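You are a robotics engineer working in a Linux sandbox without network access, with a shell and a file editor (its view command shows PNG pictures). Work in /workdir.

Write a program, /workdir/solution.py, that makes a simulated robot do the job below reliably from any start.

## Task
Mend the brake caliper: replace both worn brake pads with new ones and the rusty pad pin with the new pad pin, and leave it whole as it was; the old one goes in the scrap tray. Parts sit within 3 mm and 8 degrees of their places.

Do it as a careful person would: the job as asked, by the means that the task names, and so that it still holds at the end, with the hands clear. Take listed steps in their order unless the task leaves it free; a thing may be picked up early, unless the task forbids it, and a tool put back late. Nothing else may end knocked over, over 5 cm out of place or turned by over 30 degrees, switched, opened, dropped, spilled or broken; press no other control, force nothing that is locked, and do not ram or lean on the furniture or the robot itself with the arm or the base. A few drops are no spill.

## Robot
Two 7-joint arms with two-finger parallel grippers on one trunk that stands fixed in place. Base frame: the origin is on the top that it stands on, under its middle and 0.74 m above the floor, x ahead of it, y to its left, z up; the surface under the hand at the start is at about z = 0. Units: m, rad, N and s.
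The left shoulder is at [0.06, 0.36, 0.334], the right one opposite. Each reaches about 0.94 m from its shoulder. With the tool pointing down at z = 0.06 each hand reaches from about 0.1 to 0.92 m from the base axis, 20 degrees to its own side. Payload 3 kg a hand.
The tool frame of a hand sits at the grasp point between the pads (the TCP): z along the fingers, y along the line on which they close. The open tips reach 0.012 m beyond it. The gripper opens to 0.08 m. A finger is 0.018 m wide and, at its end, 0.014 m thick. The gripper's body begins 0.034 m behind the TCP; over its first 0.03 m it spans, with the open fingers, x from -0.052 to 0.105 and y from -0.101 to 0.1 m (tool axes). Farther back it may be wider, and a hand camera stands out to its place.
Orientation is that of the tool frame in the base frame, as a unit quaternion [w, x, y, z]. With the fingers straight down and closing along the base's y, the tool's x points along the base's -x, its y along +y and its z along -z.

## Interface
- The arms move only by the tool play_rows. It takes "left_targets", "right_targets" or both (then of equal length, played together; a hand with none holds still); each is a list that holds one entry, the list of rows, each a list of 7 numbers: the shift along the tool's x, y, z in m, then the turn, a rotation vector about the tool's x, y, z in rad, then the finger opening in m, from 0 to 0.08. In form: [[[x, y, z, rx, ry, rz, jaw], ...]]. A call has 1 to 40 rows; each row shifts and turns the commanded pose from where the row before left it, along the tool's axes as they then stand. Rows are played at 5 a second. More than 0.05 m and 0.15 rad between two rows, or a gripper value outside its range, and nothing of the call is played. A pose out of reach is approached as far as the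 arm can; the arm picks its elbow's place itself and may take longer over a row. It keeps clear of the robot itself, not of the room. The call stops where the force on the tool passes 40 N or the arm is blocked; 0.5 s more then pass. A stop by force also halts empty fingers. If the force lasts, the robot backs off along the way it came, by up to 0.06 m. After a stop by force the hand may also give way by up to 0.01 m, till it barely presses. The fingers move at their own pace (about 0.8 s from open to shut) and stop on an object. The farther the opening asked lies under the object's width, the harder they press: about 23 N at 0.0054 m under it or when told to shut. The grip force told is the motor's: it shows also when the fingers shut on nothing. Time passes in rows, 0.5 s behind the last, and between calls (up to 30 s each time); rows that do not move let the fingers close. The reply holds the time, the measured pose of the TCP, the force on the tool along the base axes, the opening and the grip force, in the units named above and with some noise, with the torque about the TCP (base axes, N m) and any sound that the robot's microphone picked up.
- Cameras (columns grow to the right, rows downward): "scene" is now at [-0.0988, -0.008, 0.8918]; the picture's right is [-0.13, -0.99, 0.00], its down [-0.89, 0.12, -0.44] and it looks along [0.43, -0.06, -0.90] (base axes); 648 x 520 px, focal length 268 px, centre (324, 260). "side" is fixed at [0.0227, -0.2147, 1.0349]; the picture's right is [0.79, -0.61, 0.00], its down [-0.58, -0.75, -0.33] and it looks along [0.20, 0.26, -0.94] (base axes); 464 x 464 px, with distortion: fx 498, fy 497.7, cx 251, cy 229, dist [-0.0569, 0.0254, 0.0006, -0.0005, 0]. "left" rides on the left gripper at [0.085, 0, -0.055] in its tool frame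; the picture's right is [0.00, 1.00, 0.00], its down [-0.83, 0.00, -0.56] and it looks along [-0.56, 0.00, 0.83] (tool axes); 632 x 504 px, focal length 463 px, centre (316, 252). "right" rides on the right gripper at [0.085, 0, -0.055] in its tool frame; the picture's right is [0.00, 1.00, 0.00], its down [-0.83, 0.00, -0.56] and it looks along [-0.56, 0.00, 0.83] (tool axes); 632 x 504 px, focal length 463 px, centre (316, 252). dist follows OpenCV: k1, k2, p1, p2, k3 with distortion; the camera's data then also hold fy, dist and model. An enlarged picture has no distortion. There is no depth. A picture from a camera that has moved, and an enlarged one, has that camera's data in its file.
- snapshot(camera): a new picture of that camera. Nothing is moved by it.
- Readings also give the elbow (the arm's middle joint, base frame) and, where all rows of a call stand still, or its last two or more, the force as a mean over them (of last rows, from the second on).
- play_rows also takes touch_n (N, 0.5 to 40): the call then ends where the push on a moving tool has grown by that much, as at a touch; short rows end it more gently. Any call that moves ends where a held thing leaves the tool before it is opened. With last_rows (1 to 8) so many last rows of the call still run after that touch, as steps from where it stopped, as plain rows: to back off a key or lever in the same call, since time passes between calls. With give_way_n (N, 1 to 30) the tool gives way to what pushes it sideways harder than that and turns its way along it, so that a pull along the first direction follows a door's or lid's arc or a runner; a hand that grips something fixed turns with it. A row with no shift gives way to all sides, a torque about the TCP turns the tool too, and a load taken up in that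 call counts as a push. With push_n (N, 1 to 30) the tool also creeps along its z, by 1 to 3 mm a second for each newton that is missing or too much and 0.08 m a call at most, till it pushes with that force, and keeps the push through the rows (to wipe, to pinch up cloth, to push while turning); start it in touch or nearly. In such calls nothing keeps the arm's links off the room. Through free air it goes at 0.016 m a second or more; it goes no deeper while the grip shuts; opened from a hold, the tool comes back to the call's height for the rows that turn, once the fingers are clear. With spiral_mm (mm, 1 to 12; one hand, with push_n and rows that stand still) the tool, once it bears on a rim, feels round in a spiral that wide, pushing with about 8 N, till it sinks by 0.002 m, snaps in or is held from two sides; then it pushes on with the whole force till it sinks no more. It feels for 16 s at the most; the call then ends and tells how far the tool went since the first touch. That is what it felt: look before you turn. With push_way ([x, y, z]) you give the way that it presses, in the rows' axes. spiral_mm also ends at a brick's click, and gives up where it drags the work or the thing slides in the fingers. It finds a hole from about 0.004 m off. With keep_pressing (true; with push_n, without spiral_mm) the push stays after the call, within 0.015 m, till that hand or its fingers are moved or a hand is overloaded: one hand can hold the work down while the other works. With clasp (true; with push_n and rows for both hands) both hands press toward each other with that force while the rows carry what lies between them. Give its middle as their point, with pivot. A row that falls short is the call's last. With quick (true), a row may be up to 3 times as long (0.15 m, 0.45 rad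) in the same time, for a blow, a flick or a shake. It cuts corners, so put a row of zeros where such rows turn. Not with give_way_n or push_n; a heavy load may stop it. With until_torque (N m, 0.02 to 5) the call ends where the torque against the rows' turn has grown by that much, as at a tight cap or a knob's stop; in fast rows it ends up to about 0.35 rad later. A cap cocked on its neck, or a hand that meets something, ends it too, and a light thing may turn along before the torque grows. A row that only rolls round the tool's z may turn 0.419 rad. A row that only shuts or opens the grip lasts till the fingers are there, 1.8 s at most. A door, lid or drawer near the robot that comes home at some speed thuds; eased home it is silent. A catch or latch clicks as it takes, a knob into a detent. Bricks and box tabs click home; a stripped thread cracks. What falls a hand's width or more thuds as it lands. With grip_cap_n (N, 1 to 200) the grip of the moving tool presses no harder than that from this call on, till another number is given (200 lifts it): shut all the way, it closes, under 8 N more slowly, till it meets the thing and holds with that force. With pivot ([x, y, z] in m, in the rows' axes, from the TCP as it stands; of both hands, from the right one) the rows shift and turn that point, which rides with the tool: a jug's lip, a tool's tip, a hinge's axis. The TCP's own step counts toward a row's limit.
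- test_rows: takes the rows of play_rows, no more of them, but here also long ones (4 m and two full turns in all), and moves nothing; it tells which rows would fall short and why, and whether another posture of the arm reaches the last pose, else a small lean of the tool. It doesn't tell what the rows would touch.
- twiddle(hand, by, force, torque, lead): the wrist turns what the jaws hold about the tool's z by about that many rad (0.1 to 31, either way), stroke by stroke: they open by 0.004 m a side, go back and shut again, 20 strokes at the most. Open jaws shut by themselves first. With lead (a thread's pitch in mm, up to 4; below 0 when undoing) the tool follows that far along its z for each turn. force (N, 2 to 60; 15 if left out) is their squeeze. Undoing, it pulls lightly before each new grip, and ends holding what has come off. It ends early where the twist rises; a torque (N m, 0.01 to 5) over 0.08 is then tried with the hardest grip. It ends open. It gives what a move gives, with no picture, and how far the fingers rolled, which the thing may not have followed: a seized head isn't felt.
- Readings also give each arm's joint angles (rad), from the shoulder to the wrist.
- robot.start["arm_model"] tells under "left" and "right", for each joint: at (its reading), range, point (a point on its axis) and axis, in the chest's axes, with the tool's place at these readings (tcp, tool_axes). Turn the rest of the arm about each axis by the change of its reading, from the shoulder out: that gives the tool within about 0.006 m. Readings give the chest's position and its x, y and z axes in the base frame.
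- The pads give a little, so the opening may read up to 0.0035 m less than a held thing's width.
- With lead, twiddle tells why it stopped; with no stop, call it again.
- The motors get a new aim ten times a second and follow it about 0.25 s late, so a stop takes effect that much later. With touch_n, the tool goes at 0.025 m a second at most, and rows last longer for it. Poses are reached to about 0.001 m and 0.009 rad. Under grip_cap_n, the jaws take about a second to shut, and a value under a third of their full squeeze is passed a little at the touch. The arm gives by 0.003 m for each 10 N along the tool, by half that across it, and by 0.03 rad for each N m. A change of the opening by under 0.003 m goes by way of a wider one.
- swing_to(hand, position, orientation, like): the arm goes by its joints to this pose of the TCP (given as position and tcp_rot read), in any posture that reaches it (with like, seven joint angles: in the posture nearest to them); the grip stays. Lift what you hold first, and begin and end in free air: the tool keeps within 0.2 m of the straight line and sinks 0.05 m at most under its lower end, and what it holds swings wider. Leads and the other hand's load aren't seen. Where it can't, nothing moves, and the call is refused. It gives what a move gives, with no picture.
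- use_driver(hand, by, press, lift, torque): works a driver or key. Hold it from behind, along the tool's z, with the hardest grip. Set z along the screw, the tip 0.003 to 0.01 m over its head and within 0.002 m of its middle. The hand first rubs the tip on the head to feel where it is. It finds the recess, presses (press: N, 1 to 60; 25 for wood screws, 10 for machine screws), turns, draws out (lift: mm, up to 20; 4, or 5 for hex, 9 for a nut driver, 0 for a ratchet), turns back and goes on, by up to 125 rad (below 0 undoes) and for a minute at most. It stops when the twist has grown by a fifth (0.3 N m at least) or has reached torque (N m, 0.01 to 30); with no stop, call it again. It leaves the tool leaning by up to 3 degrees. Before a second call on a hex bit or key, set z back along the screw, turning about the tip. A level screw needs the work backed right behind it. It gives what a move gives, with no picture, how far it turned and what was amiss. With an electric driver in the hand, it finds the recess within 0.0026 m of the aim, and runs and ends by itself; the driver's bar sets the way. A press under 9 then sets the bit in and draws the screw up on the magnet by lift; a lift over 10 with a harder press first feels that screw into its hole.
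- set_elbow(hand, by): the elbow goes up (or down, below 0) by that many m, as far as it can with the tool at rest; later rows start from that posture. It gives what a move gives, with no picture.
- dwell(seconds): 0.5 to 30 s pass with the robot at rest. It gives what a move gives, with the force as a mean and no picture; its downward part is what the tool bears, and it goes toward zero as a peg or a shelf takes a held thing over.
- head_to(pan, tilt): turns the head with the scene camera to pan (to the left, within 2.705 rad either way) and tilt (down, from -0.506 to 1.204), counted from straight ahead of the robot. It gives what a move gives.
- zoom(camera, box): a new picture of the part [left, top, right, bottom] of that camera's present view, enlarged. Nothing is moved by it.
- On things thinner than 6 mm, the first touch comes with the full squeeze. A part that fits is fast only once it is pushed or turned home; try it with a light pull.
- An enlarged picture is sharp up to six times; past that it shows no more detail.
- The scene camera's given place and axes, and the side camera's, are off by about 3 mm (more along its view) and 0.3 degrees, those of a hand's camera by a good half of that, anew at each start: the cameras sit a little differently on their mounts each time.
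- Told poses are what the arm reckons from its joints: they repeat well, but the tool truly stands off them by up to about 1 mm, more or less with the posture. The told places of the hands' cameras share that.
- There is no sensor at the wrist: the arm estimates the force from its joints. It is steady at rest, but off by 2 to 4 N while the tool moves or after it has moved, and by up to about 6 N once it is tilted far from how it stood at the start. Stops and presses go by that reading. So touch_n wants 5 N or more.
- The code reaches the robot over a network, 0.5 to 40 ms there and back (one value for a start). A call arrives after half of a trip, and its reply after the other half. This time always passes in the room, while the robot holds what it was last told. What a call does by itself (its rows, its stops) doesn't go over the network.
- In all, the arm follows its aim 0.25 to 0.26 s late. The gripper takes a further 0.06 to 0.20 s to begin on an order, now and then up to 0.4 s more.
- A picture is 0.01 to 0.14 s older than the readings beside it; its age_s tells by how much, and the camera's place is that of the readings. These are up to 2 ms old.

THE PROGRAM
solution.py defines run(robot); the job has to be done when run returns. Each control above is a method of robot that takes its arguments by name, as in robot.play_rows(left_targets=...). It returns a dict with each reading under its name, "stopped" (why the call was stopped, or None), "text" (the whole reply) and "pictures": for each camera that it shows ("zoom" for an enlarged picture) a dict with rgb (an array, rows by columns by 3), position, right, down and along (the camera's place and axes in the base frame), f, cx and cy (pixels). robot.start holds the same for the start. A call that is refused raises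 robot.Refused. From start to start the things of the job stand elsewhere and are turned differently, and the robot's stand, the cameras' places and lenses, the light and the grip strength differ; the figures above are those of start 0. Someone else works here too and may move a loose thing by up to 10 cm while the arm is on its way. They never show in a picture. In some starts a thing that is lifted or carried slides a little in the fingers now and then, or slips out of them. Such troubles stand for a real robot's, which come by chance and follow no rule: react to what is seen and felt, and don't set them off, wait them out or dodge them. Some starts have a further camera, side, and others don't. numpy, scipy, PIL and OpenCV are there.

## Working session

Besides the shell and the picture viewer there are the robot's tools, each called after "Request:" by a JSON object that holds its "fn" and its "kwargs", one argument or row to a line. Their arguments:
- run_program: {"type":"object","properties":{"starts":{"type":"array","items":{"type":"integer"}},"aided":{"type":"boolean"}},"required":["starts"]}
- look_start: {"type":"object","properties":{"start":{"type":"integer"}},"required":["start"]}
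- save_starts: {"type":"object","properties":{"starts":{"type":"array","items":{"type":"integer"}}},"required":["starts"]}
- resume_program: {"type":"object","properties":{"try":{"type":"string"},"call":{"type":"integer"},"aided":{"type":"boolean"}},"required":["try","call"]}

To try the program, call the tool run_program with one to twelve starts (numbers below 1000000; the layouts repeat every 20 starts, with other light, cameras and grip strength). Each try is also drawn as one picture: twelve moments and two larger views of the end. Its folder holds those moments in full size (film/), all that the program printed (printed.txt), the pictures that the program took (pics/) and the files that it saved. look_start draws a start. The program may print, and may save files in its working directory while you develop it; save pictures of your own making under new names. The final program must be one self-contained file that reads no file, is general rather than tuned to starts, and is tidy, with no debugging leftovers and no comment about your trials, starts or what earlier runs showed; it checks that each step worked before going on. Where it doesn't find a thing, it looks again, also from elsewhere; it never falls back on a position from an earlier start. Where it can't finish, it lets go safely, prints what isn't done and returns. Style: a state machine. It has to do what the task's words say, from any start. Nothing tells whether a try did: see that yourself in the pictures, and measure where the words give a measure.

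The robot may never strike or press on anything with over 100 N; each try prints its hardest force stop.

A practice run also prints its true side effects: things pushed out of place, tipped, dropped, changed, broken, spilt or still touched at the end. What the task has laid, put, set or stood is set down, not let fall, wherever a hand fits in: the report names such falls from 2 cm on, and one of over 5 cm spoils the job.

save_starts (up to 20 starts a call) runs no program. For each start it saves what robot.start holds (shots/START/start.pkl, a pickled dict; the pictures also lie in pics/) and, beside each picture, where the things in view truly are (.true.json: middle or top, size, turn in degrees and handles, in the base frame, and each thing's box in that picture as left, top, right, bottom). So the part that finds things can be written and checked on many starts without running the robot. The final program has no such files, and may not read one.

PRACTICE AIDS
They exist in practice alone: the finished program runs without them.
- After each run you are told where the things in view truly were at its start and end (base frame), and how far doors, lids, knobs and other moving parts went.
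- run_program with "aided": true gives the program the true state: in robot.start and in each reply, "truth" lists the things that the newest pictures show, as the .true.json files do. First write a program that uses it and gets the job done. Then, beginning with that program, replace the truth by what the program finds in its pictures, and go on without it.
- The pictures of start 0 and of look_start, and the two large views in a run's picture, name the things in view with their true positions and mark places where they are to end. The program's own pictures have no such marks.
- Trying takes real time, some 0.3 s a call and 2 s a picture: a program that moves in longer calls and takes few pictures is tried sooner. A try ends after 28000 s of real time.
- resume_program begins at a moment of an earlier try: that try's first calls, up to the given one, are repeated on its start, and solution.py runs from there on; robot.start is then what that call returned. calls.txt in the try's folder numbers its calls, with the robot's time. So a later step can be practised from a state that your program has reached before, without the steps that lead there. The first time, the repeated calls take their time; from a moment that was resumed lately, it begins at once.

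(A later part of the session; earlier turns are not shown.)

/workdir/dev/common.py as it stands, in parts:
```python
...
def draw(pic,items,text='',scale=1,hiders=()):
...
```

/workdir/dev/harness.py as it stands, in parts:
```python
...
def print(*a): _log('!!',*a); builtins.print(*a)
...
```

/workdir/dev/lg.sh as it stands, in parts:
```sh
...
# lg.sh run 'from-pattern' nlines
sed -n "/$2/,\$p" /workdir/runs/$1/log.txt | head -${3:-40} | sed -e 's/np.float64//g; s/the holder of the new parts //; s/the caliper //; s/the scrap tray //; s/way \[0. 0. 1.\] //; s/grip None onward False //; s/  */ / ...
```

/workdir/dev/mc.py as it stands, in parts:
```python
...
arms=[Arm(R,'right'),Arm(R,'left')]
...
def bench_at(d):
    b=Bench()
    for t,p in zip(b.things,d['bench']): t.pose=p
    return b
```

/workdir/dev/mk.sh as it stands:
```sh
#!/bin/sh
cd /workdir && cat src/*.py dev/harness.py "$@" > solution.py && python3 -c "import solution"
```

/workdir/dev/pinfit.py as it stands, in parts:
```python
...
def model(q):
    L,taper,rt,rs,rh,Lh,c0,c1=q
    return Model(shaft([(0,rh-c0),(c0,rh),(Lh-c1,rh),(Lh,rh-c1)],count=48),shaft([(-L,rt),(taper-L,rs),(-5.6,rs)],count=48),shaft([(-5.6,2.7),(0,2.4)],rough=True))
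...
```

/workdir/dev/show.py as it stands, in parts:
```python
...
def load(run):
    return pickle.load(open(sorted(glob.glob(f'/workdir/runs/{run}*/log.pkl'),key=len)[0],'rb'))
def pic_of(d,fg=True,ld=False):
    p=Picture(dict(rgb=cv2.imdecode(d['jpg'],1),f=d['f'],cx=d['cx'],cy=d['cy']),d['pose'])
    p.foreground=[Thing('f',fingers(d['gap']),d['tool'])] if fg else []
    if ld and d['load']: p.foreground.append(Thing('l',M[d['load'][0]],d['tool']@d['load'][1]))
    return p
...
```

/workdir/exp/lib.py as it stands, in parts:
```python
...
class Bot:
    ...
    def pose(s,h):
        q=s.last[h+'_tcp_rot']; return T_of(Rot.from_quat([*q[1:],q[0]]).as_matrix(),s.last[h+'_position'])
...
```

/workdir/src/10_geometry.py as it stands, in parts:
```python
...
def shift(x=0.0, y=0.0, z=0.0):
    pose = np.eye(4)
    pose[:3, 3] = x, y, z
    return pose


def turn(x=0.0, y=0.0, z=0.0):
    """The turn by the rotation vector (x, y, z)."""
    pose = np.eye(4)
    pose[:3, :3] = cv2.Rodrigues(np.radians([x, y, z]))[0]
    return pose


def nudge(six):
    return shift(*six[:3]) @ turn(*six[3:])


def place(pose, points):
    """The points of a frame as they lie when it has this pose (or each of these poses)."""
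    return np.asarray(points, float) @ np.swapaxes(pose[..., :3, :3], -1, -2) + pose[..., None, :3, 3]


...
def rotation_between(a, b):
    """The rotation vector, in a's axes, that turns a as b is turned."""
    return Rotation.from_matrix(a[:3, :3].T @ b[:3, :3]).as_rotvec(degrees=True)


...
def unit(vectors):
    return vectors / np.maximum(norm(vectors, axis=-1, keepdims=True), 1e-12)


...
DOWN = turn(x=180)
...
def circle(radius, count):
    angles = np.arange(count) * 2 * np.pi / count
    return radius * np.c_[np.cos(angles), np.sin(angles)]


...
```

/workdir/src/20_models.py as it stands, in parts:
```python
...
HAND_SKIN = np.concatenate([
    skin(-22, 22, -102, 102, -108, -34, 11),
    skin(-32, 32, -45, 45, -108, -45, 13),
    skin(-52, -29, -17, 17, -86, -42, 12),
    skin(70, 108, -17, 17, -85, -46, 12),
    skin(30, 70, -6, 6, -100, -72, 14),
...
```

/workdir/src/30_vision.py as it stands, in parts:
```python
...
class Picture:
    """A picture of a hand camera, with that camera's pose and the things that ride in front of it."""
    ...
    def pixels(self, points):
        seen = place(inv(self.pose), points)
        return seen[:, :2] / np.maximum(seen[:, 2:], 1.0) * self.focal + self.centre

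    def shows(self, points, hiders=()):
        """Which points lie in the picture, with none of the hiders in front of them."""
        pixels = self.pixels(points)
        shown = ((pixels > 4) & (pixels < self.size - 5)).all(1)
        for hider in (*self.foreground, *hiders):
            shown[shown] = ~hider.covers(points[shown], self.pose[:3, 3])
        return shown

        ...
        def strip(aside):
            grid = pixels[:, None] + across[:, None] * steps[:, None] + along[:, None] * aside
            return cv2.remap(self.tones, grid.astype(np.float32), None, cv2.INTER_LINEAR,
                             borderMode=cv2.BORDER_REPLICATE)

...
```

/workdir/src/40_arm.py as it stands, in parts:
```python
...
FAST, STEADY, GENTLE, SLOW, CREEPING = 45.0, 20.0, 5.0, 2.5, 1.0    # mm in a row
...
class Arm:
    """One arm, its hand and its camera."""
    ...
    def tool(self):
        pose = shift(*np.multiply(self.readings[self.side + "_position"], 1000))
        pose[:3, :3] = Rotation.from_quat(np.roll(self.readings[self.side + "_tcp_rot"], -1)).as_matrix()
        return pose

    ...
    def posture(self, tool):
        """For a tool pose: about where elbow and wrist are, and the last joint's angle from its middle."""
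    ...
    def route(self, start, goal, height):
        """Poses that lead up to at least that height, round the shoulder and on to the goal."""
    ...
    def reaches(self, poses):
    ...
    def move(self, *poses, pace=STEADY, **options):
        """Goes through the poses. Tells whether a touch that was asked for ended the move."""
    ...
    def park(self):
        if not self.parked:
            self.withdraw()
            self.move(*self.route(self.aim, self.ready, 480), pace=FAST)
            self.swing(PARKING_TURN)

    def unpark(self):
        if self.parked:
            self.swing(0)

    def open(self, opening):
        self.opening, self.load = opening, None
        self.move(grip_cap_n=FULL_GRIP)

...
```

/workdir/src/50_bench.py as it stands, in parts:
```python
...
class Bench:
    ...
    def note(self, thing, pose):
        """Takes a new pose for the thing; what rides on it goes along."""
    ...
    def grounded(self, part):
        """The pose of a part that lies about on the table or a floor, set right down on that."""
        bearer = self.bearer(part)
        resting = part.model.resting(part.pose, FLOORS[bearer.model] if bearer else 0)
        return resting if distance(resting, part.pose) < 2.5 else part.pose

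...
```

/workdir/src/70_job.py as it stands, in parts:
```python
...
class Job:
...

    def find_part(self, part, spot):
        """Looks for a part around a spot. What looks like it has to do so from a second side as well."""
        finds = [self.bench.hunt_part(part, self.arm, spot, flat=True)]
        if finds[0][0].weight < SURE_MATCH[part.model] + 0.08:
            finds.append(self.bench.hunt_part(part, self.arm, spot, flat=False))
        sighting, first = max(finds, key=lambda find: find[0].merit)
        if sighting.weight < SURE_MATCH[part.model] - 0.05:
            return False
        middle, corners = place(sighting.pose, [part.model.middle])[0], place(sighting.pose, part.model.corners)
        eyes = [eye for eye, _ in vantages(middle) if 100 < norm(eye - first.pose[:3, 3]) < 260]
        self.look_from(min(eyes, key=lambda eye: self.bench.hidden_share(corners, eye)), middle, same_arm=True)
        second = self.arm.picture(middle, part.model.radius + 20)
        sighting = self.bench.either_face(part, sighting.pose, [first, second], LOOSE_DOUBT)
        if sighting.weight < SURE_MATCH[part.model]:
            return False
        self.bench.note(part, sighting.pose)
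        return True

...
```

```bash
cd /workdir && cat > dev/t6.py <<'EOF'
exec(open('/workdir/dev/mc.py').read())
import collections
ims=[]
for r,k in (('020_start1',3),('020_start4',0),('020_start5',1),('020_start9',3),('020_start12',0),('020_start14',4)):
    P,F=load(r); d=P[-1]; b=bench_at(d); part=b.parts[k]
    f=max([f for f in F if f[1]==F[-1][1]],key=lambda f:f[6]); b.note(part,f[3]); part.pose=b.grounded(part)
    pickle.dump((k,[t.pose for t in b.things]),open(f'/tmp/case_{r}.pkl','wb'))
    wide=[p for p in P if p['f']<900][-1]
    ims.append(draw(pic_of(wide),[(part.model,part.pose)],r))
    print(r,part.middle,'x',part.pose[:3,0],'z',part.pose[:3,2],[l.strip() for l in open(f'runs/{r}/log.txt') if 'no plan' in l][-1])
cv2.imwrite('dev/out.png',cv2.resize(np.vstack([np.hstack(ims[:3]),np.hstack(ims[3:])]),None,fx=.8,fy=.8,interpolation=cv2.INTER_AREA))
EOF
python3 dev/t6.py; for r in runs/01[1-9]_* runs/020_*; do grep -B2 "slipped out" $r/log.txt 2>/dev/null | grep -A1 "left the tool" | grep -v "^--" | sed -e 's/F \[.*//' | paste - - | sed -e "s#^#$r#; s/  */ /g; s/: it slip.*//"; done
```

```text
020_start1 [540.55 -33.23  13.03] x [-0.03 -0.04  1.  ] z [ 0.98 -0.21  0.02] no plan; tests 0 cpu 3.5
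020_start4 [291.94 -79.85   9.41] x [-0.58 -0.81  0.07] z [0.04 0.06 1.  ] no plan; tests 0 cpu 5.1
020_start5 [ 27.37 303.72   2.71] x [-0.04 -0.18  0.98] z [0.19 0.96 0.19] no plan; tests 0 cpu 1.7
020_start9 [233.97 -84.49   9.37] x [-0.    0.08  1.  ] z [-0.97  0.26 -0.03] no plan; tests 0 cpu 2.1
020_start12 [378.75 133.04   1.93] x [-0.55 -0.83  0.08] z [0.04 0.07 1.  ] no plan; tests 0 cpu 1.8
020_start14 [330.31 -29.63  -0.19] x [ 0.02 -0.    1.  ] z [ 1.   -0.   -0.02] no plan; tests 0 cpu 0.0
runs/016_start0 r 156.6 {} p [236. -33.9 226.8] 	!! DRAW_OUT, the second worn pad
runs/016_start0 r 232.3 {} p [144. 141.6 92.1] 	!! DRAW_OUT, the second worn pad
runs/016_start10 l 222.3 {} p [ 307.9 -109.4 300.1] 	!! FIT_PAD, the second new pad
runs/016_start2 l 329.6 {} p [283.3 3.3 220.5] 	!! DRAW_OUT, the first new pad
runs/016_start2 l 364.0 {} p [282. 3.5 219. ] 	!! DRAW_OUT, the first new pad
runs/016_start8 r 83.2 {} p [282.3 51.2 237.7] 	!! DRAW_OUT, the first worn pad
runs/020_start14 r 521.4 {} p [188.3 -49.5 74. ] 	!! DRAW_OUT, the second new pad
runs/020_start14 r 1042.6 {} p [372.7 -29.7 299.5] 	!! SET_ASIDE, the second new pad
```

View /workdir/dev/out.png

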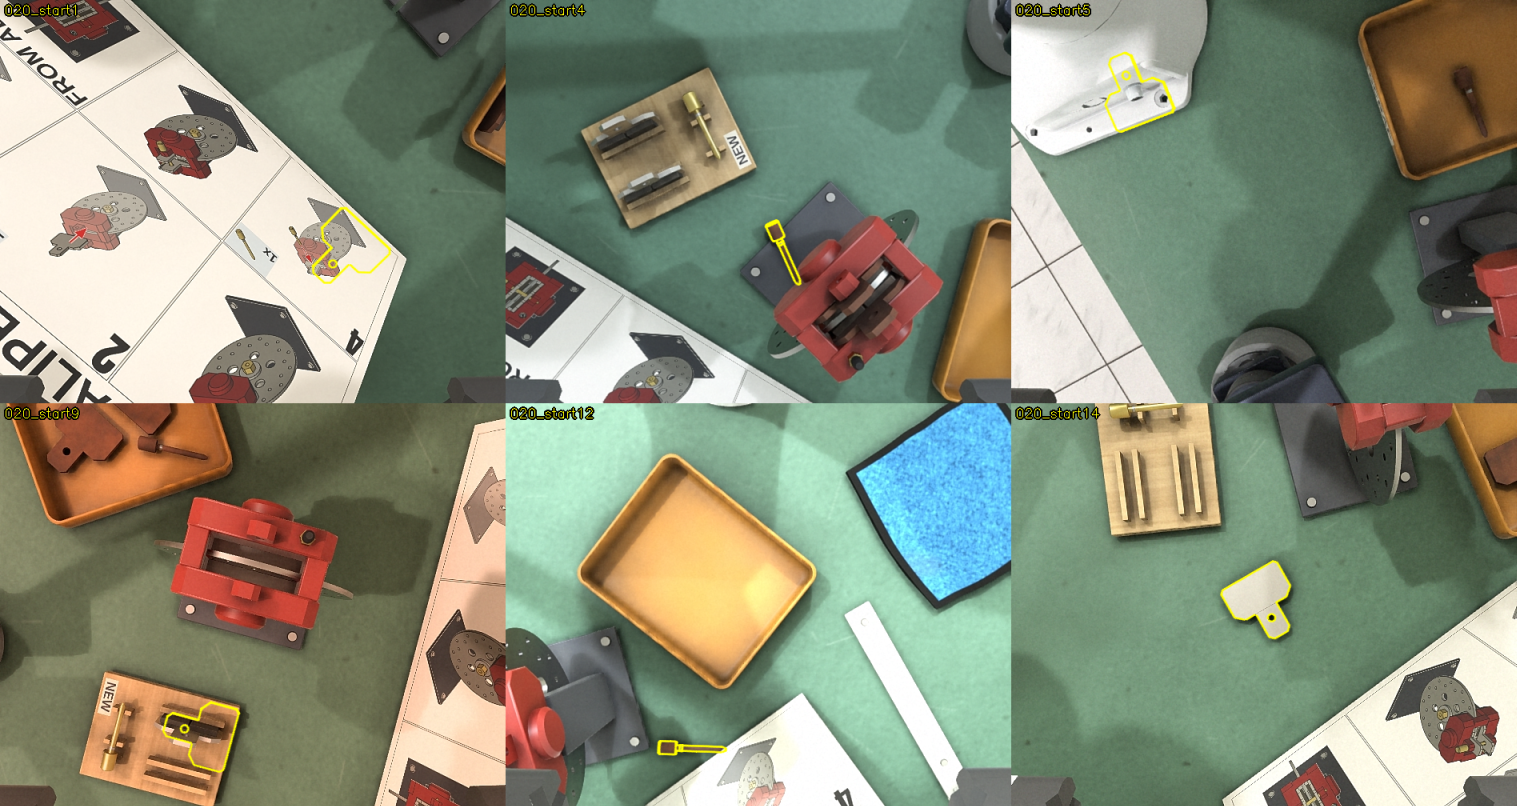

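```bash
cd /workdir && for s in 1 5 9 14; do echo == $s; grep -E "DROP|find_part.*True|blocked|its limit at" runs/020_start$s/log.txt | grep -v '^!!' | sed -e 's/  */ /g; s/find_part //; s/PAD -> True//; s/ d \[[^]]*\]//; s/; the commanded.*//; s/stopped in row//; s/(the readings.*//' | cut -c1-190; done; grep -c "find_part" runs/020_start9/log.txt
```

```text
== 1
 DROP at [358.2 21.6 141.1] 0.0
 the first worn pad true [[360, 11, 36], [287, -83, 168]]  w 0.53 m 0.58 v 0.57 pic [111, 113] at [ 169.9 -157.5 56.6] cpu 1.9
 the first worn pad true [[360, 10, 36], [287, -83, 168]]  w 0.60 m 0.61 v 0.90 pic [129, 132] at [354.5 32.4 3.9] cpu 2.1
 DROP at [ 304.4 -128.6 311.3] 0.0
 the first new pad true [[90, 211, 5], [341, 39, 9]]  w 0.54 m 0.73 v 0.27 pic [211, 214] at [553.9 -36.2 15.7] cpu 1.9
== 5
 DROP at [279.8 125.4 324. ] 0.0
 the rusty pin true [[282, 135, 9]] PIN -> True w 0.58 m 0.58 v 1.00 pic [24, 29] at [283.7 150. 14.1] cpu 1.6
 DROP at [320.8 151.4 221.9] 0.0
 the first worn pad true [[370, 151, 29], [237, 17, 168]]  w 0.50 m 0.72 v 0.23 pic [120, 122] at [ 29.9 316.5 7.7] cpu 1.8
== 9
 DROP at [287.3 66.6 231.7] 0.0
 the second worn pad true [[126, 181, 9], [287, 67, 168]]  w 0.53 m 0.56 v 0.67 pic [56, 60] at [286.7 69.5 181.7] cpu 2.0
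 the second worn pad true [[126, 181, 9], [359, 179, 5]]  w 0.45 m 0.45 v 1.00 pic [72, 75] at [369.3 185.3 4. ] cpu 1.7
 the second worn pad true [[126, 181, 9], [390, 180, 5]]  w 0.56 m 0.56 v 1.00 pic [86, 89] at [404.7 179.6 6. ] cpu 2.1
 r 448.6 {'touch_n': 12.0} p [413.9 183.8 19.3] F [-1.1 0.1 -1.3] gap 34.1 0.1 ['the right forearm leant on something, up to 35 N', ' 12 (right hand): the arm was blocked (forearm on somethi
 the second worn pad true [[126, 181, 9], [361, 211, 5]]  w 0.58 m 0.58 v 1.00 pic [109, 113] at [374.9 211.4 9.2] cpu 2.1
 the second worn pad true [[126, 181, 9], [361, 210, 5]]  w 0.58 m 0.58 v 1.00 pic [133, 137] at [375.4 210.8 6.7] cpu 2.5
 the second worn pad true [[126, 181, 9], [360, 181, 5]]  w 0.46 m 0.46 v 1.00 pic [162, 166] at [359.4 196.5 12.1] cpu 2.3
 the second worn pad true [[126, 181, 9], [361, 210, 5]]  w 0.69 m 0.69 v 1.00 pic [190, 193] at [375.4 211.2 6.7] cpu 2.1
 the second worn pad true [[126, 181, 9], [361, 210, 5]]  w 0.65 m 0.65 v 1.00 pic [213, 217] at [374.6 210.7 7.4] cpu 2.2
 the second worn pad true [[126, 181, 9], [362, 211, 5]]  w 0.54 m 0.54 v 1.00 pic [235, 239] at [376. 211.1 9.2] cpu 2.2
 the second worn pad true [[126, 181, 9], [362, 210, 5]]  w 0.65 m 0.65 v 1.00 pic [259, 262] at [375.7 210.2 9. ] cpu 2.1
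 the second worn pad true [[126, 181, 9], [361, 210, 5]]  w 0.55 m 0.55 v 1.00 pic [280, 285] at [375.1 210.5 8.1] cpu 2.1
 the second worn pad true [[126, 181, 9], [331, -90, 5]]  w 0.46 m 0.46 v 1.00 pic [301, 305] at [345.1 -89. 8.1] cpu 2.2
 the second worn pad true [[126, 181, 9], [330, -90, 5]]  w 0.63 m 0.63 v 1.00 pic [325, 328] at [342.3 -97.2 8.5] cpu 2.2
 the second worn pad true [[126, 181, 9], [331, -90, 5]]  w 0.53 m 0.53 v 1.00 pic [345, 348] at [342.5 -96.6 7.8] cpu 2.0
 the second worn pad true [[126, 181, 9], [331, -90, 5]]  w 0.61 m 0.61 v 1.00 pic [363, 367] at [342.8 -97.1 7. ] cpu 2.0
 the second worn pad true [[126, 181, 9], [331, -91, 5]]  w 0.50 m 0.50 v 1.00 pic [382, 386] at [342.9 -97.8 5.6] cpu 2.0
 the second worn pad true [[126, 181, 9], [331, -90, 5]]  w 0.56 m 0.56 v 1.00 pic [403, 407] at [342.7 -96.6 5.3] cpu 2.1
 the second worn pad true [[126, 181, 9], [331, -90, 5]]  w 0.59 m 0.59 v 1.00 pic [424, 427] at [343. -96.2 8.7] cpu 1.8
 the second worn pad true [[126, 181, 9], [331, -90, 5]]  w 0.49 m 0.49 v 1.00 pic [444, 448] at [343.8 -96.6 5.8] cpu 2.2
 r 1945.7 {'touch_n': 12.0} p [ 351.6 -101.3 14.7] F [ 0.2 1.6 -1.7] gap 33.5 0.1 ['the right forearm leant on something, up to 11 N', ' 12 (right hand): the arm was blocked (forearm on some
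 the second worn pad true [[126, 181, 9], [360, 241, 5]]  w 0.59 m 0.59 v 1.00 pic [469, 473] at [360.2 255.7 5.7] cpu 1.8
 the second worn pad true [[126, 181, 9], [360, 241, 5]]  w 0.55 m 0.55 v 1.00 pic [488, 491] at [360.7 254.7 4.3] cpu 1.9
 the second worn pad true [[126, 181, 9], [330, 241, 5]]  w 0.48 m 0.48 v 1.00 pic [502, 506] at [327.3 254.7 6.2] cpu 2.4
 DROP at [284.3 34.9 308.2] 0.0
 the first new pad true [[344, 331, 36], [228, -75, 44]]  w 0.68 m 0.88 v 0.31 pic [527, 529] at [220.7 -80.7 11.5] cpu 1.7
== 14
 DROP at [172.9 -76.1 130.7] 0.0
 the first new pad true [[181, -39, 41], [194, -26, 44]]  w 0.58 m 0.59 v 0.92 pic [59, 60] at [182.6 -34.9 54. ] cpu 8.3
 r 260.6 {} p [458.6 -5. 303.2] F [ 0.6 -2.7 1.1] gap 35.6 0.0 ['the right wrist leant on something, up to 186 N', ' 14 (right hand): the arm was blocked (hand on something outside)
 r 273.5 {} p [477.3 -3.4 300.5] F [-2.1 -2.7 -1. ] gap 35.6 0.1 ['the right wrist leant on something, up to 14 N', ' 32 (right hand): the arm was blocked
 r 280.1 {} p [476.3 -4. 305. ] F [-1.9 0.6 0.3] gap 35.6 0.1 ['the right wrist leant on something, up to 20 N', ' 2 (right hand): the arm was blocked
 r 287.3 {} p [476.5 -3.3 370.3] F [ 0.2 -2.5 0.2] gap 35.6 0.0 [' 3 (right hand): the force on the tool passed its limit at 40 N 
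 r 295.0 {} p [486.1 -25.4 482.1] F [-0.5 -0.4 -1.3] gap 35.6 0.1 ['the right wrist leant on something, up to 41 N', 'hardest press of base, trunk or arm so far: 34 N', ' 6 (right hand): the
 r 302.0 {} p [487.7 -29.3 483.5] F [ 0. -1.2 -1.8] gap 35.6 0.1 ['the right wrist leant on something, up to 55 N', 'hardest press of base, trunk or arm so far: 44 N', ' 3 (right hand): the 
 r 309.0 {} p [488.6 -30.9 484.2] F [-1.5 -1.6 -0.9] gap 35.6 0.1 ['the right wrist leant on something, up to 13 N', 'hardest press of base, trunk or arm so far: 44 N', ' 3 (right hand): the
 the first new pad true [[327, -60, 5], [192, -29, 44]]  w 0.51 m 0.51 v 1.00 pic [72, 75] at [341.6 -60. 6.1] cpu 2.1
 DROP at [193.1 -30.2 188. ] 0.0
 the second new pad true [[234, 104, 168], [180, -63, 29]]  w 0.62 m 0.64 v 0.80 pic [93, 97] at [171.2 -75.4 22. ] cpu 2.2
 the second new pad true [[234, 104, 168], [182, -62, 29]]  w 0.62 m 0.62 v 0.95 pic [105, 109] at [174.1 -74.1 23.3] cpu 2.3
 the second new pad true [[234, 104, 168], [358, 0, 5]]  w 0.66 m 0.66 v 1.00 pic [121, 124] at [343.5 0.3 4.5] cpu 2.5
 the second new pad true [[234, 104, 168], [330, 1, 5]]  w 0.55 m 0.55 v 1.00 pic [135, 138] at [330.5 -13.1 1.9] cpu 2.4
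 r 749.6 {'touch_n': 12.0} p [329.9 16.2 13.7] F [-1.9 -0.5 -0.3] gap 59.2 29.8 ['hardest press of base, trunk or arm so far: 44 N', ' 14 (right hand): the force on the tool passed its limit
 the second new pad true [[234, 104, 168], [330, -29, 5]]  w 0.55 m 0.55 v 1.00 pic [153, 156] at [331.3 -42.8 -0.3] cpu 2.4
 the second new pad true [[234, 104, 168], [330, -30, 5]]  w 0.63 m 0.63 v 1.00 pic [168, 171] at [330.6 -44.2 4.2] cpu 2.2
 the second new pad true [[234, 104, 168], [330, -30, 5]]  w 0.66 m 0.66 v 1.00 pic [178, 182] at [330.6 -44.5 2.4] cpu 2.0
 r 1014.5 {'touch_n': 12.0} p [377.5 1.5 21.8] F [-2.1 -0.9 -1.4] gap 59.2 30.2 ['the right forearm leant on something, up to 46 N', 'hardest press of base, trunk or arm so far: 46 N', ' 14 
 the second new pad true [[233, 103, 168], [385, 12, 5]]  w 0.68 m 0.68 v 1.00 pic [197, 200] at [398. 9.9 6.9] cpu 1.7
 r 1070.6 {} p [409.5 8.6 65.1] F [-3.4 -0.1 0.2] gap 34.4 0.1 ['the right forearm leant on something, up to 37 N', 'hardest press of base, trunk or arm so far: 46 N', ' 3 (right hand): the 
 the second new pad true [[233, 103, 168], [330, -29, 5]]  w 0.59 m 0.59 v 1.00 pic [212, 215] at [344.1 -29.7 2. ] cpu 2.1
38
```

```bash
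cd /workdir && awk '/DROP/{f=1} f' runs/020_start14/log.txt | grep -E "^\[|plan|!!|find_part|blocked|limit|  x " | sed -e 's/  */ /g; s/way \[0. 0. 1.\] //; s/grip None onward False //; s/; the commanded.*//' | grep -v "^!!" | sed -n '7,30p' | cut -c1-200
```

```text
[250s call 192] APPROACH the first new pad
 plan right cost 21.4+2.9 at [190.5 -29.1 68.1] head -45 slant 51 roll 75 way [0.8 0.1 0.6] grip (4, 5, False) onward False tests 1 cpu 6.2
 r 260.6 {} p [458.6 -5. 303.2] F [ 0.6 -2.7 1.1] gap 35.6 0.0 ['the right wrist leant on something, up to 186 N', 'stopped in row 14 (right hand): the arm was blocked (hand on something outside)
[261s call 194] APPROACH the first new pad
 plan right cost 21.4+2.9 at [190.5 -29.1 68.1] head 135 slant 51 roll -105 way [0.8 0.1 0.6] grip (4, 5, False) onward False tests 1 cpu 6.1
 r 273.5 {} p [477.3 -3.4 300.5] F [-2.1 -2.7 -1. ] gap 35.6 0.1 ['the right wrist leant on something, up to 14 N', 'stopped in row 32 (right hand): the arm was blocked
[274s call 196] APPROACH the first new pad
 r 280.1 {} p [476.3 -4. 305. ] F [-1.9 0.6 0.3] gap 35.6 0.1 ['the right wrist leant on something, up to 20 N', 'stopped in row 2 (right hand): the arm was blocked
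[280s call 197] APPROACH the first new pad
 r 287.3 {} p [476.5 -3.3 370.3] F [ 0.2 -2.5 0.2] gap 35.6 0.0 ['stopped in row 3 (right hand): the force on the tool passed its limit at 40 N (the readings are from after the stop)
[287s call 198] APPROACH the first new pad
 r 295.0 {} p [486.1 -25.4 482.1] F [-0.5 -0.4 -1.3] gap 35.6 0.1 ['the right wrist leant on something, up to 41 N', 'hardest press of base, trunk or arm so far: 34 N', 'stopped in row 6 (right hand):
[295s call 199] APPROACH the first new pad
 r 302.0 {} p [487.7 -29.3 483.5] F [ 0. -1.2 -1.8] gap 35.6 0.1 ['the right wrist leant on something, up to 55 N', 'hardest press of base, trunk or arm so far: 44 N', 'stopped in row 3 (right hand): 
[302s call 200] APPROACH the first new pad
 r 309.0 {} p [488.6 -30.9 484.2] F [-1.5 -1.6 -0.9] gap 35.6 0.1 ['the right wrist leant on something, up to 13 N', 'hardest press of base, trunk or arm so far: 44 N', 'stopped in row 3 (right hand):
[309s call 201] APPROACH the first new pad
 plan left cost 18.6+5.5 at [177.8 -47.7 32.2] head 70 slant 17 roll 22 grip (60.0, 5.5, False) onward False tests 1 cpu 6.2
[333s call 210] GRASP the first new pad
[338s call 213] DRAW_OUT the first new pad
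[344s call 217] FIT_PAD the first new pad
 plan left cost 1.4+0.0 at [204.6 55.9 319.9] head 60 slant 19 roll 0 tests 1 cpu 0.0
 no plan; tests 0 cpu 0.0
[348s call 224] SET_ASIDE the first new pad
```

```bash
cd /workdir && python3 - <<'EOF'
import pickle,numpy as np
np.set_printoptions(precision=3,suppress=True,linewidth=200)
d=pickle.load(open('shots/0/start.pkl','rb'))
for h in ('left','right'):
    m=d['arm_model'][h]; print(h,m['tcp'],m['tool_axes'],m['slides'])
    print(np.c_[m['at'],m['range'],m['point'],m['axis']])
print([k for k in d if 'chest' in k],[k for k in d['arm_model']])
EOF
cat > dev/x_kin.py <<'EOF'
def run(robot):
    rec=[]
    class Rb:
        start=robot.start; Refused=robot.Refused; last=robot.start
        def __getattr__(s,n):
            def g(**k):
                r=getattr(robot,n)(**k)
                if n=='test_rows':
                    if not rec: builtins.print({a:str(b)[:200] for a,b in r.items()})
                    return r
                if n=='play_rows':
                    h=[a for a in k if 'targets' in a][0][:-8]
                    rec.append((h,Rb.last[h+'_joint angles'],k[h+'_targets'][0],r[h+'_joint angles'],r[h+'_elbow'],r[h+'_position'],r[h+'_tcp_rot']))
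                Rb.last=r; return r
            return g
    R,L=Arm(Rb(),'right'),Arm(Rb(),'left'); rng=np.random.default_rng(0)
    R.reaches([shift(z=50)@R.aim])
    for a,b in ((R,L),(L,R)):
        b.park(); a.unpark()
        for i in range(25):
            g=shift(rng.uniform(220,420),rng.uniform(-250,150),rng.uniform(330,400))@turn(*rng.uniform(-35,35,2))@turn(z=rng.uniform(0,360))@DOWN
            p=a.route(a.aim,g,350)
            if abs(a.posture(g)[2])<150 and a.reaches(p):
                try: a.move(*p,pace=FAST)
                except Trouble as t: builtins.print(t)
    pickle.dump(rec,open('kin.pkl','wb'))
EOF
dev/mk.sh dev/x_kin.py
```

```text
left [0.5215, 0.0176, 0.102] [[-1.0, -0.0015, -0.003], [-0.0015, 1.0, -0.0014], [0.003, -0.0014, -1.0]] [False, False, False, False, False, False, False]
[[ 0.506 -2.862  2.862  0.06   0.36   0.     0.     0.    -1.   ]
 [ 0.034 -1.728  1.728  0.06   0.36   0.     0.485  0.875  0.   ]
 [ 0.135 -2.862  2.862  0.07   0.355  0.316 -0.03   0.017 -0.999]
 [ 1.759  0.105  3.037  0.136  0.305  0.313  0.598  0.801 -0.005]
 [-0.005 -2.862  2.862  0.45   0.071  0.309 -0.781  0.584  0.221]
 [ 1.345 -0.576  3.124  0.45   0.071  0.309  0.599  0.801  0.001]
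 [ 0.644 -3.648  2.077  0.521  0.018  0.202 -0.003  0.001  1.   ]]
right [0.4117, -0.3505, 0.0901] [[-1.0, -0.0005, 0.0018], [-0.0005, 1.0, -0.0011], [-0.0018, -0.0011, -1.0]] [False, False, False, False, False, False, False]
[[ 0.045 -2.862  2.862  0.06  -0.36   0.     0.     0.     1.   ]
 [-0.66  -1.728  1.728  0.06  -0.36   0.    -0.045  0.999  0.   ]
 [-0.014 -2.862  2.862 -0.134 -0.369  0.25  -0.612 -0.028  0.79 ]
 [ 2.45   0.105  3.037 -0.068 -0.367  0.3   -0.034  0.999  0.008]
 [-0.01  -2.862  2.862  0.324 -0.353  0.297  0.975  0.035 -0.217]
 [ 1.353 -0.576  3.124  0.324 -0.353  0.297 -0.036  0.999 -0.001]
 [ 0.036 -3.648  2.077  0.412 -0.35   0.19  -0.002 -0.001 -1.   ]]
['chest position', 'chest axes'] ['left', 'right']
```

Request:
{"fn": "run_program", "kwargs": {
  "starts": [11],
  "aided": true
}}

```text
start 11: the program ran to its end; ended at 187 s after 86 calls; force stops 0; side effects: none; picture: runs/021_start11/film.png
truly, at the start (base frame, m): new brake pad middle [0.168, -0.064, 0.044], turned -105.0 degrees; new brake pad middle [0.181, -0.016, 0.044], turned -105.0 degrees; new pad pin middle [0.114, -0.026, 0.027], turned 21.0 degrees; worn brake pad middle [0.283, 0.053, 0.168], turned -105.0 degrees; worn brake pad middle [0.287, 0.067, 0.168], turned 75.0 degrees; rusty pad pin middle [0.283, 0.054, 0.181], turned -105.0 degrees; scrap tray top [0.192, 0.198, 0.004], turned -70.0 degrees; brake leaflet middle [0.481, -0.048, 0.133], turned -96.0 degrees
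truly, at the end (base frame, m): new brake pad middle [0.168, -0.064, 0.044], turned -105.0 degrees; new brake pad middle [0.181, -0.016, 0.044], turned -105.0 degrees; new pad pin middle [0.114, -0.026, 0.027], turned 21.0 degrees; worn brake pad middle [0.283, 0.053, 0.168], turned -105.0 degrees; worn brake pad middle [0.287, 0.067, 0.168], turned 75.0 degrees; rusty pad pin middle [0.283, 0.054, 0.181], turned -105.0 degrees; scrap tray top [0.192, 0.198, 0.004], turned -70.0 degrees; brake leaflet middle [0.481, -0.048, 0.133], turned -96.0 degrees; pad holder middle [0.151, -0.034, 0.014], turned -105.0 degrees; scrap tray middle [0.192, 0.198, 0.015], turned -70.0 degrees
{'stopped': 'None', 'text': 'every row is in reach', 'every row is in reach': '', 'truth': "[{'name': 'new brake pad', 'centre': [0.168, -0.064, 0.044], 'size': [0.009, 0.06, 0.063], 'yaw': -105.0, 'tilt': 0, 'foot_top_z': [0.012, 0.075]}, {'name': 'new brake pad', 'centre': [0.181, -0.016, ", 'pictures': '{}'}
```

```bash
cd /workdir && cat > /tmp/chain.py <<'EOF'
class Linkage:
    """The joints and links of an arm."""

    def __init__(self, model, chest):
        self.zero, self.limits, self.axes = np.array(model["at"]), np.transpose(model["range"]), np.array(model["axis"])
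        self.points = 1000 * (np.array(model["point"]) + chest)
        self.tool = shift(*1000 * (np.array(model["tcp"]) + chest))
        self.tool[:3, :3] = np.transpose(model["tool_axes"])

    def stand(self, angles):
        """At these joint angles: the tool's pose, and the points and axes of the joints."""
        pose, points, axes = np.eye(4), [], []
        for point, axis, angle in zip(self.points, self.axes, np.degrees(angles - self.zero)):
            points.append(pose[:3, :3] @ point + pose[:3, 3])
            axes.append(pose[:3, :3] @ axis)
            joint = turn(*axis * angle)
            joint[:3, 3] = point - joint[:3, :3] @ point
            pose = pose @ joint
        return pose @ self.tool, np.array(points), np.array(axes)
EOF
cat > dev/t6.py <<'EOF'
exec(open('/workdir/dev/mc.py').read()); exec(open('/tmp/chain.py').read())
rec=pickle.load(open('runs/021_start11/kin.pkl','rb')); S=pickle.load(open('shots/11/start.pkl','rb'))
K={h:Linkage(S['arm_model'][h],S['chest position']) for h in ('left','right')}
def emu(k,q,rows,W=np.ones(7),pull=0,q0=None):
    q=np.array(q); goal=k.stand(q)[0]
    for row in rows:
        goal=goal@nudge(np.r_[np.array(row[:3])*1000,np.degrees(row[3:6])])
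        for it in range(2):
            T,p,a=k.stand(q)
            J=np.r_[np.cross(a,T[:3,3]-p).T,300*a.T]
            e=np.r_[goal[:3,3]-T[:3,3],300*T[:3,:3]@np.radians(rotation_between(T,goal))]
            Ji=(W[:,None]*J.T)@inv(J@(W[:,None]*J.T)+4*np.eye(6))
            n=pull*(q0-q) if pull else np.zeros(7)
            q=np.clip(q+Ji@(e-J@n)+n,*k.limits)
    return q
def score(**kw):
    E=[]
    for h,q,rows,q1,el,pos,rot in rec:
        k=K[h]; qe=emu(k,q,rows,**kw); p,pe=k.stand(np.array(q1))[1],k.stand(qe)[1]
        E.append((norm(p[3]-pe[3]),norm(p[4]-pe[4]),abs(q1[0]-qe[0])))
    return np.percentile(E,[50,90,100],axis=0).T.ravel()
print('plain',score())
mid=K['left'].limits.mean(0)
for name,q0 in (('mid',mid),('home',np.array([0,-.66,0,2.45,0,1.35,0])),('up',np.array([0,0,0,1.57,0,1.57,0]))):
  for pull in (.005,.02,.08,.25): print(name,pull,score(pull=pull,q0=q0))
E=[]
for h,q,rows,q1,el,pos,rot in rec:
    T,p,_=K[h].stand(np.array(q1)); e,w,_=arms[h=='left'].posture(T); E.append((norm(e-p[3]),norm(w-p[4]),norm(T[:3,3]-1000*np.array(pos))))
print('heur',np.percentile(E,[50,90,100],axis=0).T.ravel())
for r in rec[2:22:2]: print(r[0],np.array(r[3]),np.array(r[4])*1000)
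EOF
python3 dev/t6.py
```

```text
plain [  2.17   6.97 161.01   1.33   3.63  35.91   0.     0.04   0.44]
mid 0.005 [ 21.72  53.01 167.47   3.15   8.57  37.83   0.05   0.12   0.46]
mid 0.02 [ 73.19 183.49 421.92  10.41  40.99  96.91   0.15   0.51   1.54]
mid 0.08 [114.85 270.07 384.82  20.8   57.79  89.89   0.34   1.08   1.73]
mid 0.25 [144.52 278.24 382.7   22.08  67.52  89.38   0.49   1.26   1.75]
home 0.005 [ 22.97  53.   171.22   3.36   9.23  38.96   0.05   0.14   0.47]
home 0.02 [ 73.21 196.21 422.59  12.27  41.28  95.47   0.16   0.58   1.54]
home 0.08 [123.18 306.01 384.59  22.32  67.67  89.84   0.36   1.1    1.8 ]
home 0.25 [136.91 322.78 381.8   24.88  71.8   89.17   0.47   1.28   1.84]
up 0.005 [ 19.59  40.   171.23   3.37   9.51  38.97   0.04   0.1    0.47]
up 0.02 [ 61.34 194.84 263.69  10.92  36.33  57.49   0.13   0.48   1.26]
up 0.08 [114.09 267.7  385.59  22.03  58.48  90.07   0.31   1.08   1.84]
up 0.25 [130.07 321.05 381.85  22.34  71.51  89.18   0.44   1.3    1.91]
heur [159.83 363.91 393.59  42.19  77.8   92.05   0.44   0.81   1.03]
right [ 1.06 -0.25 -0.28  2.33  0.68  1.05 -2.73] [  79.9 -371.9  659.9]
right [-0.14 -0.51  0.98  2.31  0.19  1.6  -0.28] [ -43.1 -276.9  633. ]
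right [-0.42 -0.9   0.88  2.55  0.95  1.36  1.17] [-110.1 -213.9  571.9]
right [ 0.73  0.07  0.36  1.82  0.23  1.75 -2.43] [ 114.9 -272.2  644.1]
right [-0.32 -1.48  0.83  2.84  0.96  1.44 -1.18] [-214.  -203.9  418.8]
right [-0.77 -0.46  1.64  1.84  0.51  1.47 -2.37] [  13.1 -200.   615. ]
right [-0.17 -1.24  1.1   2.61  1.44  0.93 -1.29] [-211.1 -239.1  471. ]
right [-0.77 -0.78  1.46  1.96  0.81  1.29 -2.26] [ -37. -151.  565.]
right [-1.07 -0.43  1.68  1.76  0.18  1.98 -3.06] [  64.  -197.9  616.9]
right [-0.96 -0.79  1.36  1.98  0.73  1.83 -0.63] [   6.1 -140.9  569.9]
```

```bash
cd /workdir && cat > /tmp/chain.py <<'EOF'
class Linkage:
    """The joints and links of an arm, to foresee how it will stand."""
    THICKNESS = 55.0

    def __init__(self, model, chest):
        self.zero, self.limits = np.array(model["at"]), np.transpose(model["range"])
        self.points, self.axes = 1000 * np.add(model["point"], chest), unit(np.array(model["axis"]))
        self.tool = shift(*1000 * np.add(model["tcp"], chest))
        self.tool[:3, :3] = np.transpose(model["tool_axes"])
        self.twists = np.zeros((7, 4, 4))
        self.twists[:, :3, :3] = np.cross(np.eye(3), self.axes[:, None])
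        self.twists[:, :3, 3] = np.cross(self.points, self.axes)

    def stance(self, angles):
        """At these joint angles: the pose of the tool, and the points and axes of the joints."""
        change = (angles - self.zero)[:, None, None]
        joints = np.eye(4) + np.sin(change) * self.twists + (1 - np.cos(change)) * self.twists @ self.twists
        links = np.array(list(itertools.accumulate(joints, np.matmul)))
        axes = (links[:, :3, :3] @ self.axes[..., None])[..., 0]
        return links[-1] @ self.tool, place(links, self.points[:, None])[:, 0], axes

    def step(self, angles, goal):
        """The nearest joint angles that bring the tool to a goal close by; None if there are none."""
        free = np.ones(7)
        for _ in range(6):
            tool, points, axes = self.stance(angles)
            miss = np.append(goal[:3, 3] - tool[:3, 3], 300 * cv2.Rodrigues(goal[:3, :3] @ tool[:3, :3].T)[0])
            if norm(miss) < 2:
                return angles
            slopes = np.hstack([np.cross(axes, tool[:3, 3] - points), 300 * axes]).T * free
            wanted = angles + slopes.T @ np.linalg.solve(slopes @ slopes.T + 100 * np.eye(6), miss)
            angles = np.clip(wanted, *self.limits)
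            free *= angles == wanted
        return None

    def bones(self, angles):
        """The middles of balls, as thick as the arm, that cover it from the upper arm to the hand."""
        tool, points, axes = self.stance(angles)
        elbow, wrist, along = points[3], points[4], tool[:3, 2]
        back = unit(axes[4] * (axes[4] @ (elbow - wrist)))
        aside = unit(np.cross(tool[:3, 3] - wrist, along))
        forearm = ((0, 0), (0, 80), (60, 65), (120, 60), (180, 45), (230, 0), (300, 0))
        return [points[2], elbow + 60 * axes[3], elbow - 60 * axes[3],
                *(wrist + a * back + b * aside for a, b in forearm),
                *(tool[:3, 3] - length * along for length in (195, 245))]
EOF
cat > dev/t6.py <<'EOF'
exec(open('/workdir/dev/mc.py').read()); exec(open('/tmp/chain.py').read())
ims=[]
for s in range(20):
    d=pickle.load(open(f'/workdir/shots/{s}/start.pkl','rb'))
    for cam in ('scene','side'):
        c=d['pictures'].get(cam)
        if c is None: continue
        T=np.eye(4); T[:3,:3]=np.array([c['right'],c['down'],c['along']]).T; T[:3,3]=np.array(c['position'])*1000
        p=Picture(c,T); im=cv2.cvtColor(p.rgb,cv2.COLOR_RGB2BGR).copy(); n=0
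        for h in ('left','right'):
            k=Linkage(d['arm_model'][h],d['chest position']); q=np.array(d[h+'_joint angles']); B=np.array(k.bones(q)); n+=p.shows(B[3:]).sum()
            for (u,v),z in zip(p.pixels(B),place(inv(T),B)[:,2]):
                if z>60: cv2.circle(im,(int(u),int(v)),int(55*p.focal/z),(0,0,255) if h=='left' else (255,0,0),1)
            for u,v in p.pixels(place(k.stance(q)[0],HAND_SKIN)): cv2.circle(im,(int(u),int(v)),0,(0,200,0),-1)
        if n>=17: ims.append((norm(T[:3,3]-(400,0,500))/p.focal*im.shape[1],cv2.resize(im,(740,580))))
print(len(ims)); ims=[i for _,i in sorted(ims,key=lambda x:x[0])]
cv2.imwrite('dev/out.png',np.hstack(ims[:2]))
EOF
python3 dev/t6.py
```

```text
0Traceback (most recent call last):
  File "/workdir/dev/t6.py", line 17, in <module>
    cv2.imwrite('dev/out.png',np.hstack(ims[:2]))
                              ~~~~~~~~~^^^^^^^^^
    return _nx.concatenate(arrs, 1, dtype=dtype, casting=casting)
           ~~~~~~~~~~~~~~~^^^^^^^^^^^^^^^^^^^^^^^^^^^^^^^^^^^^^^^
ValueError: need at least one array to concatenate
```

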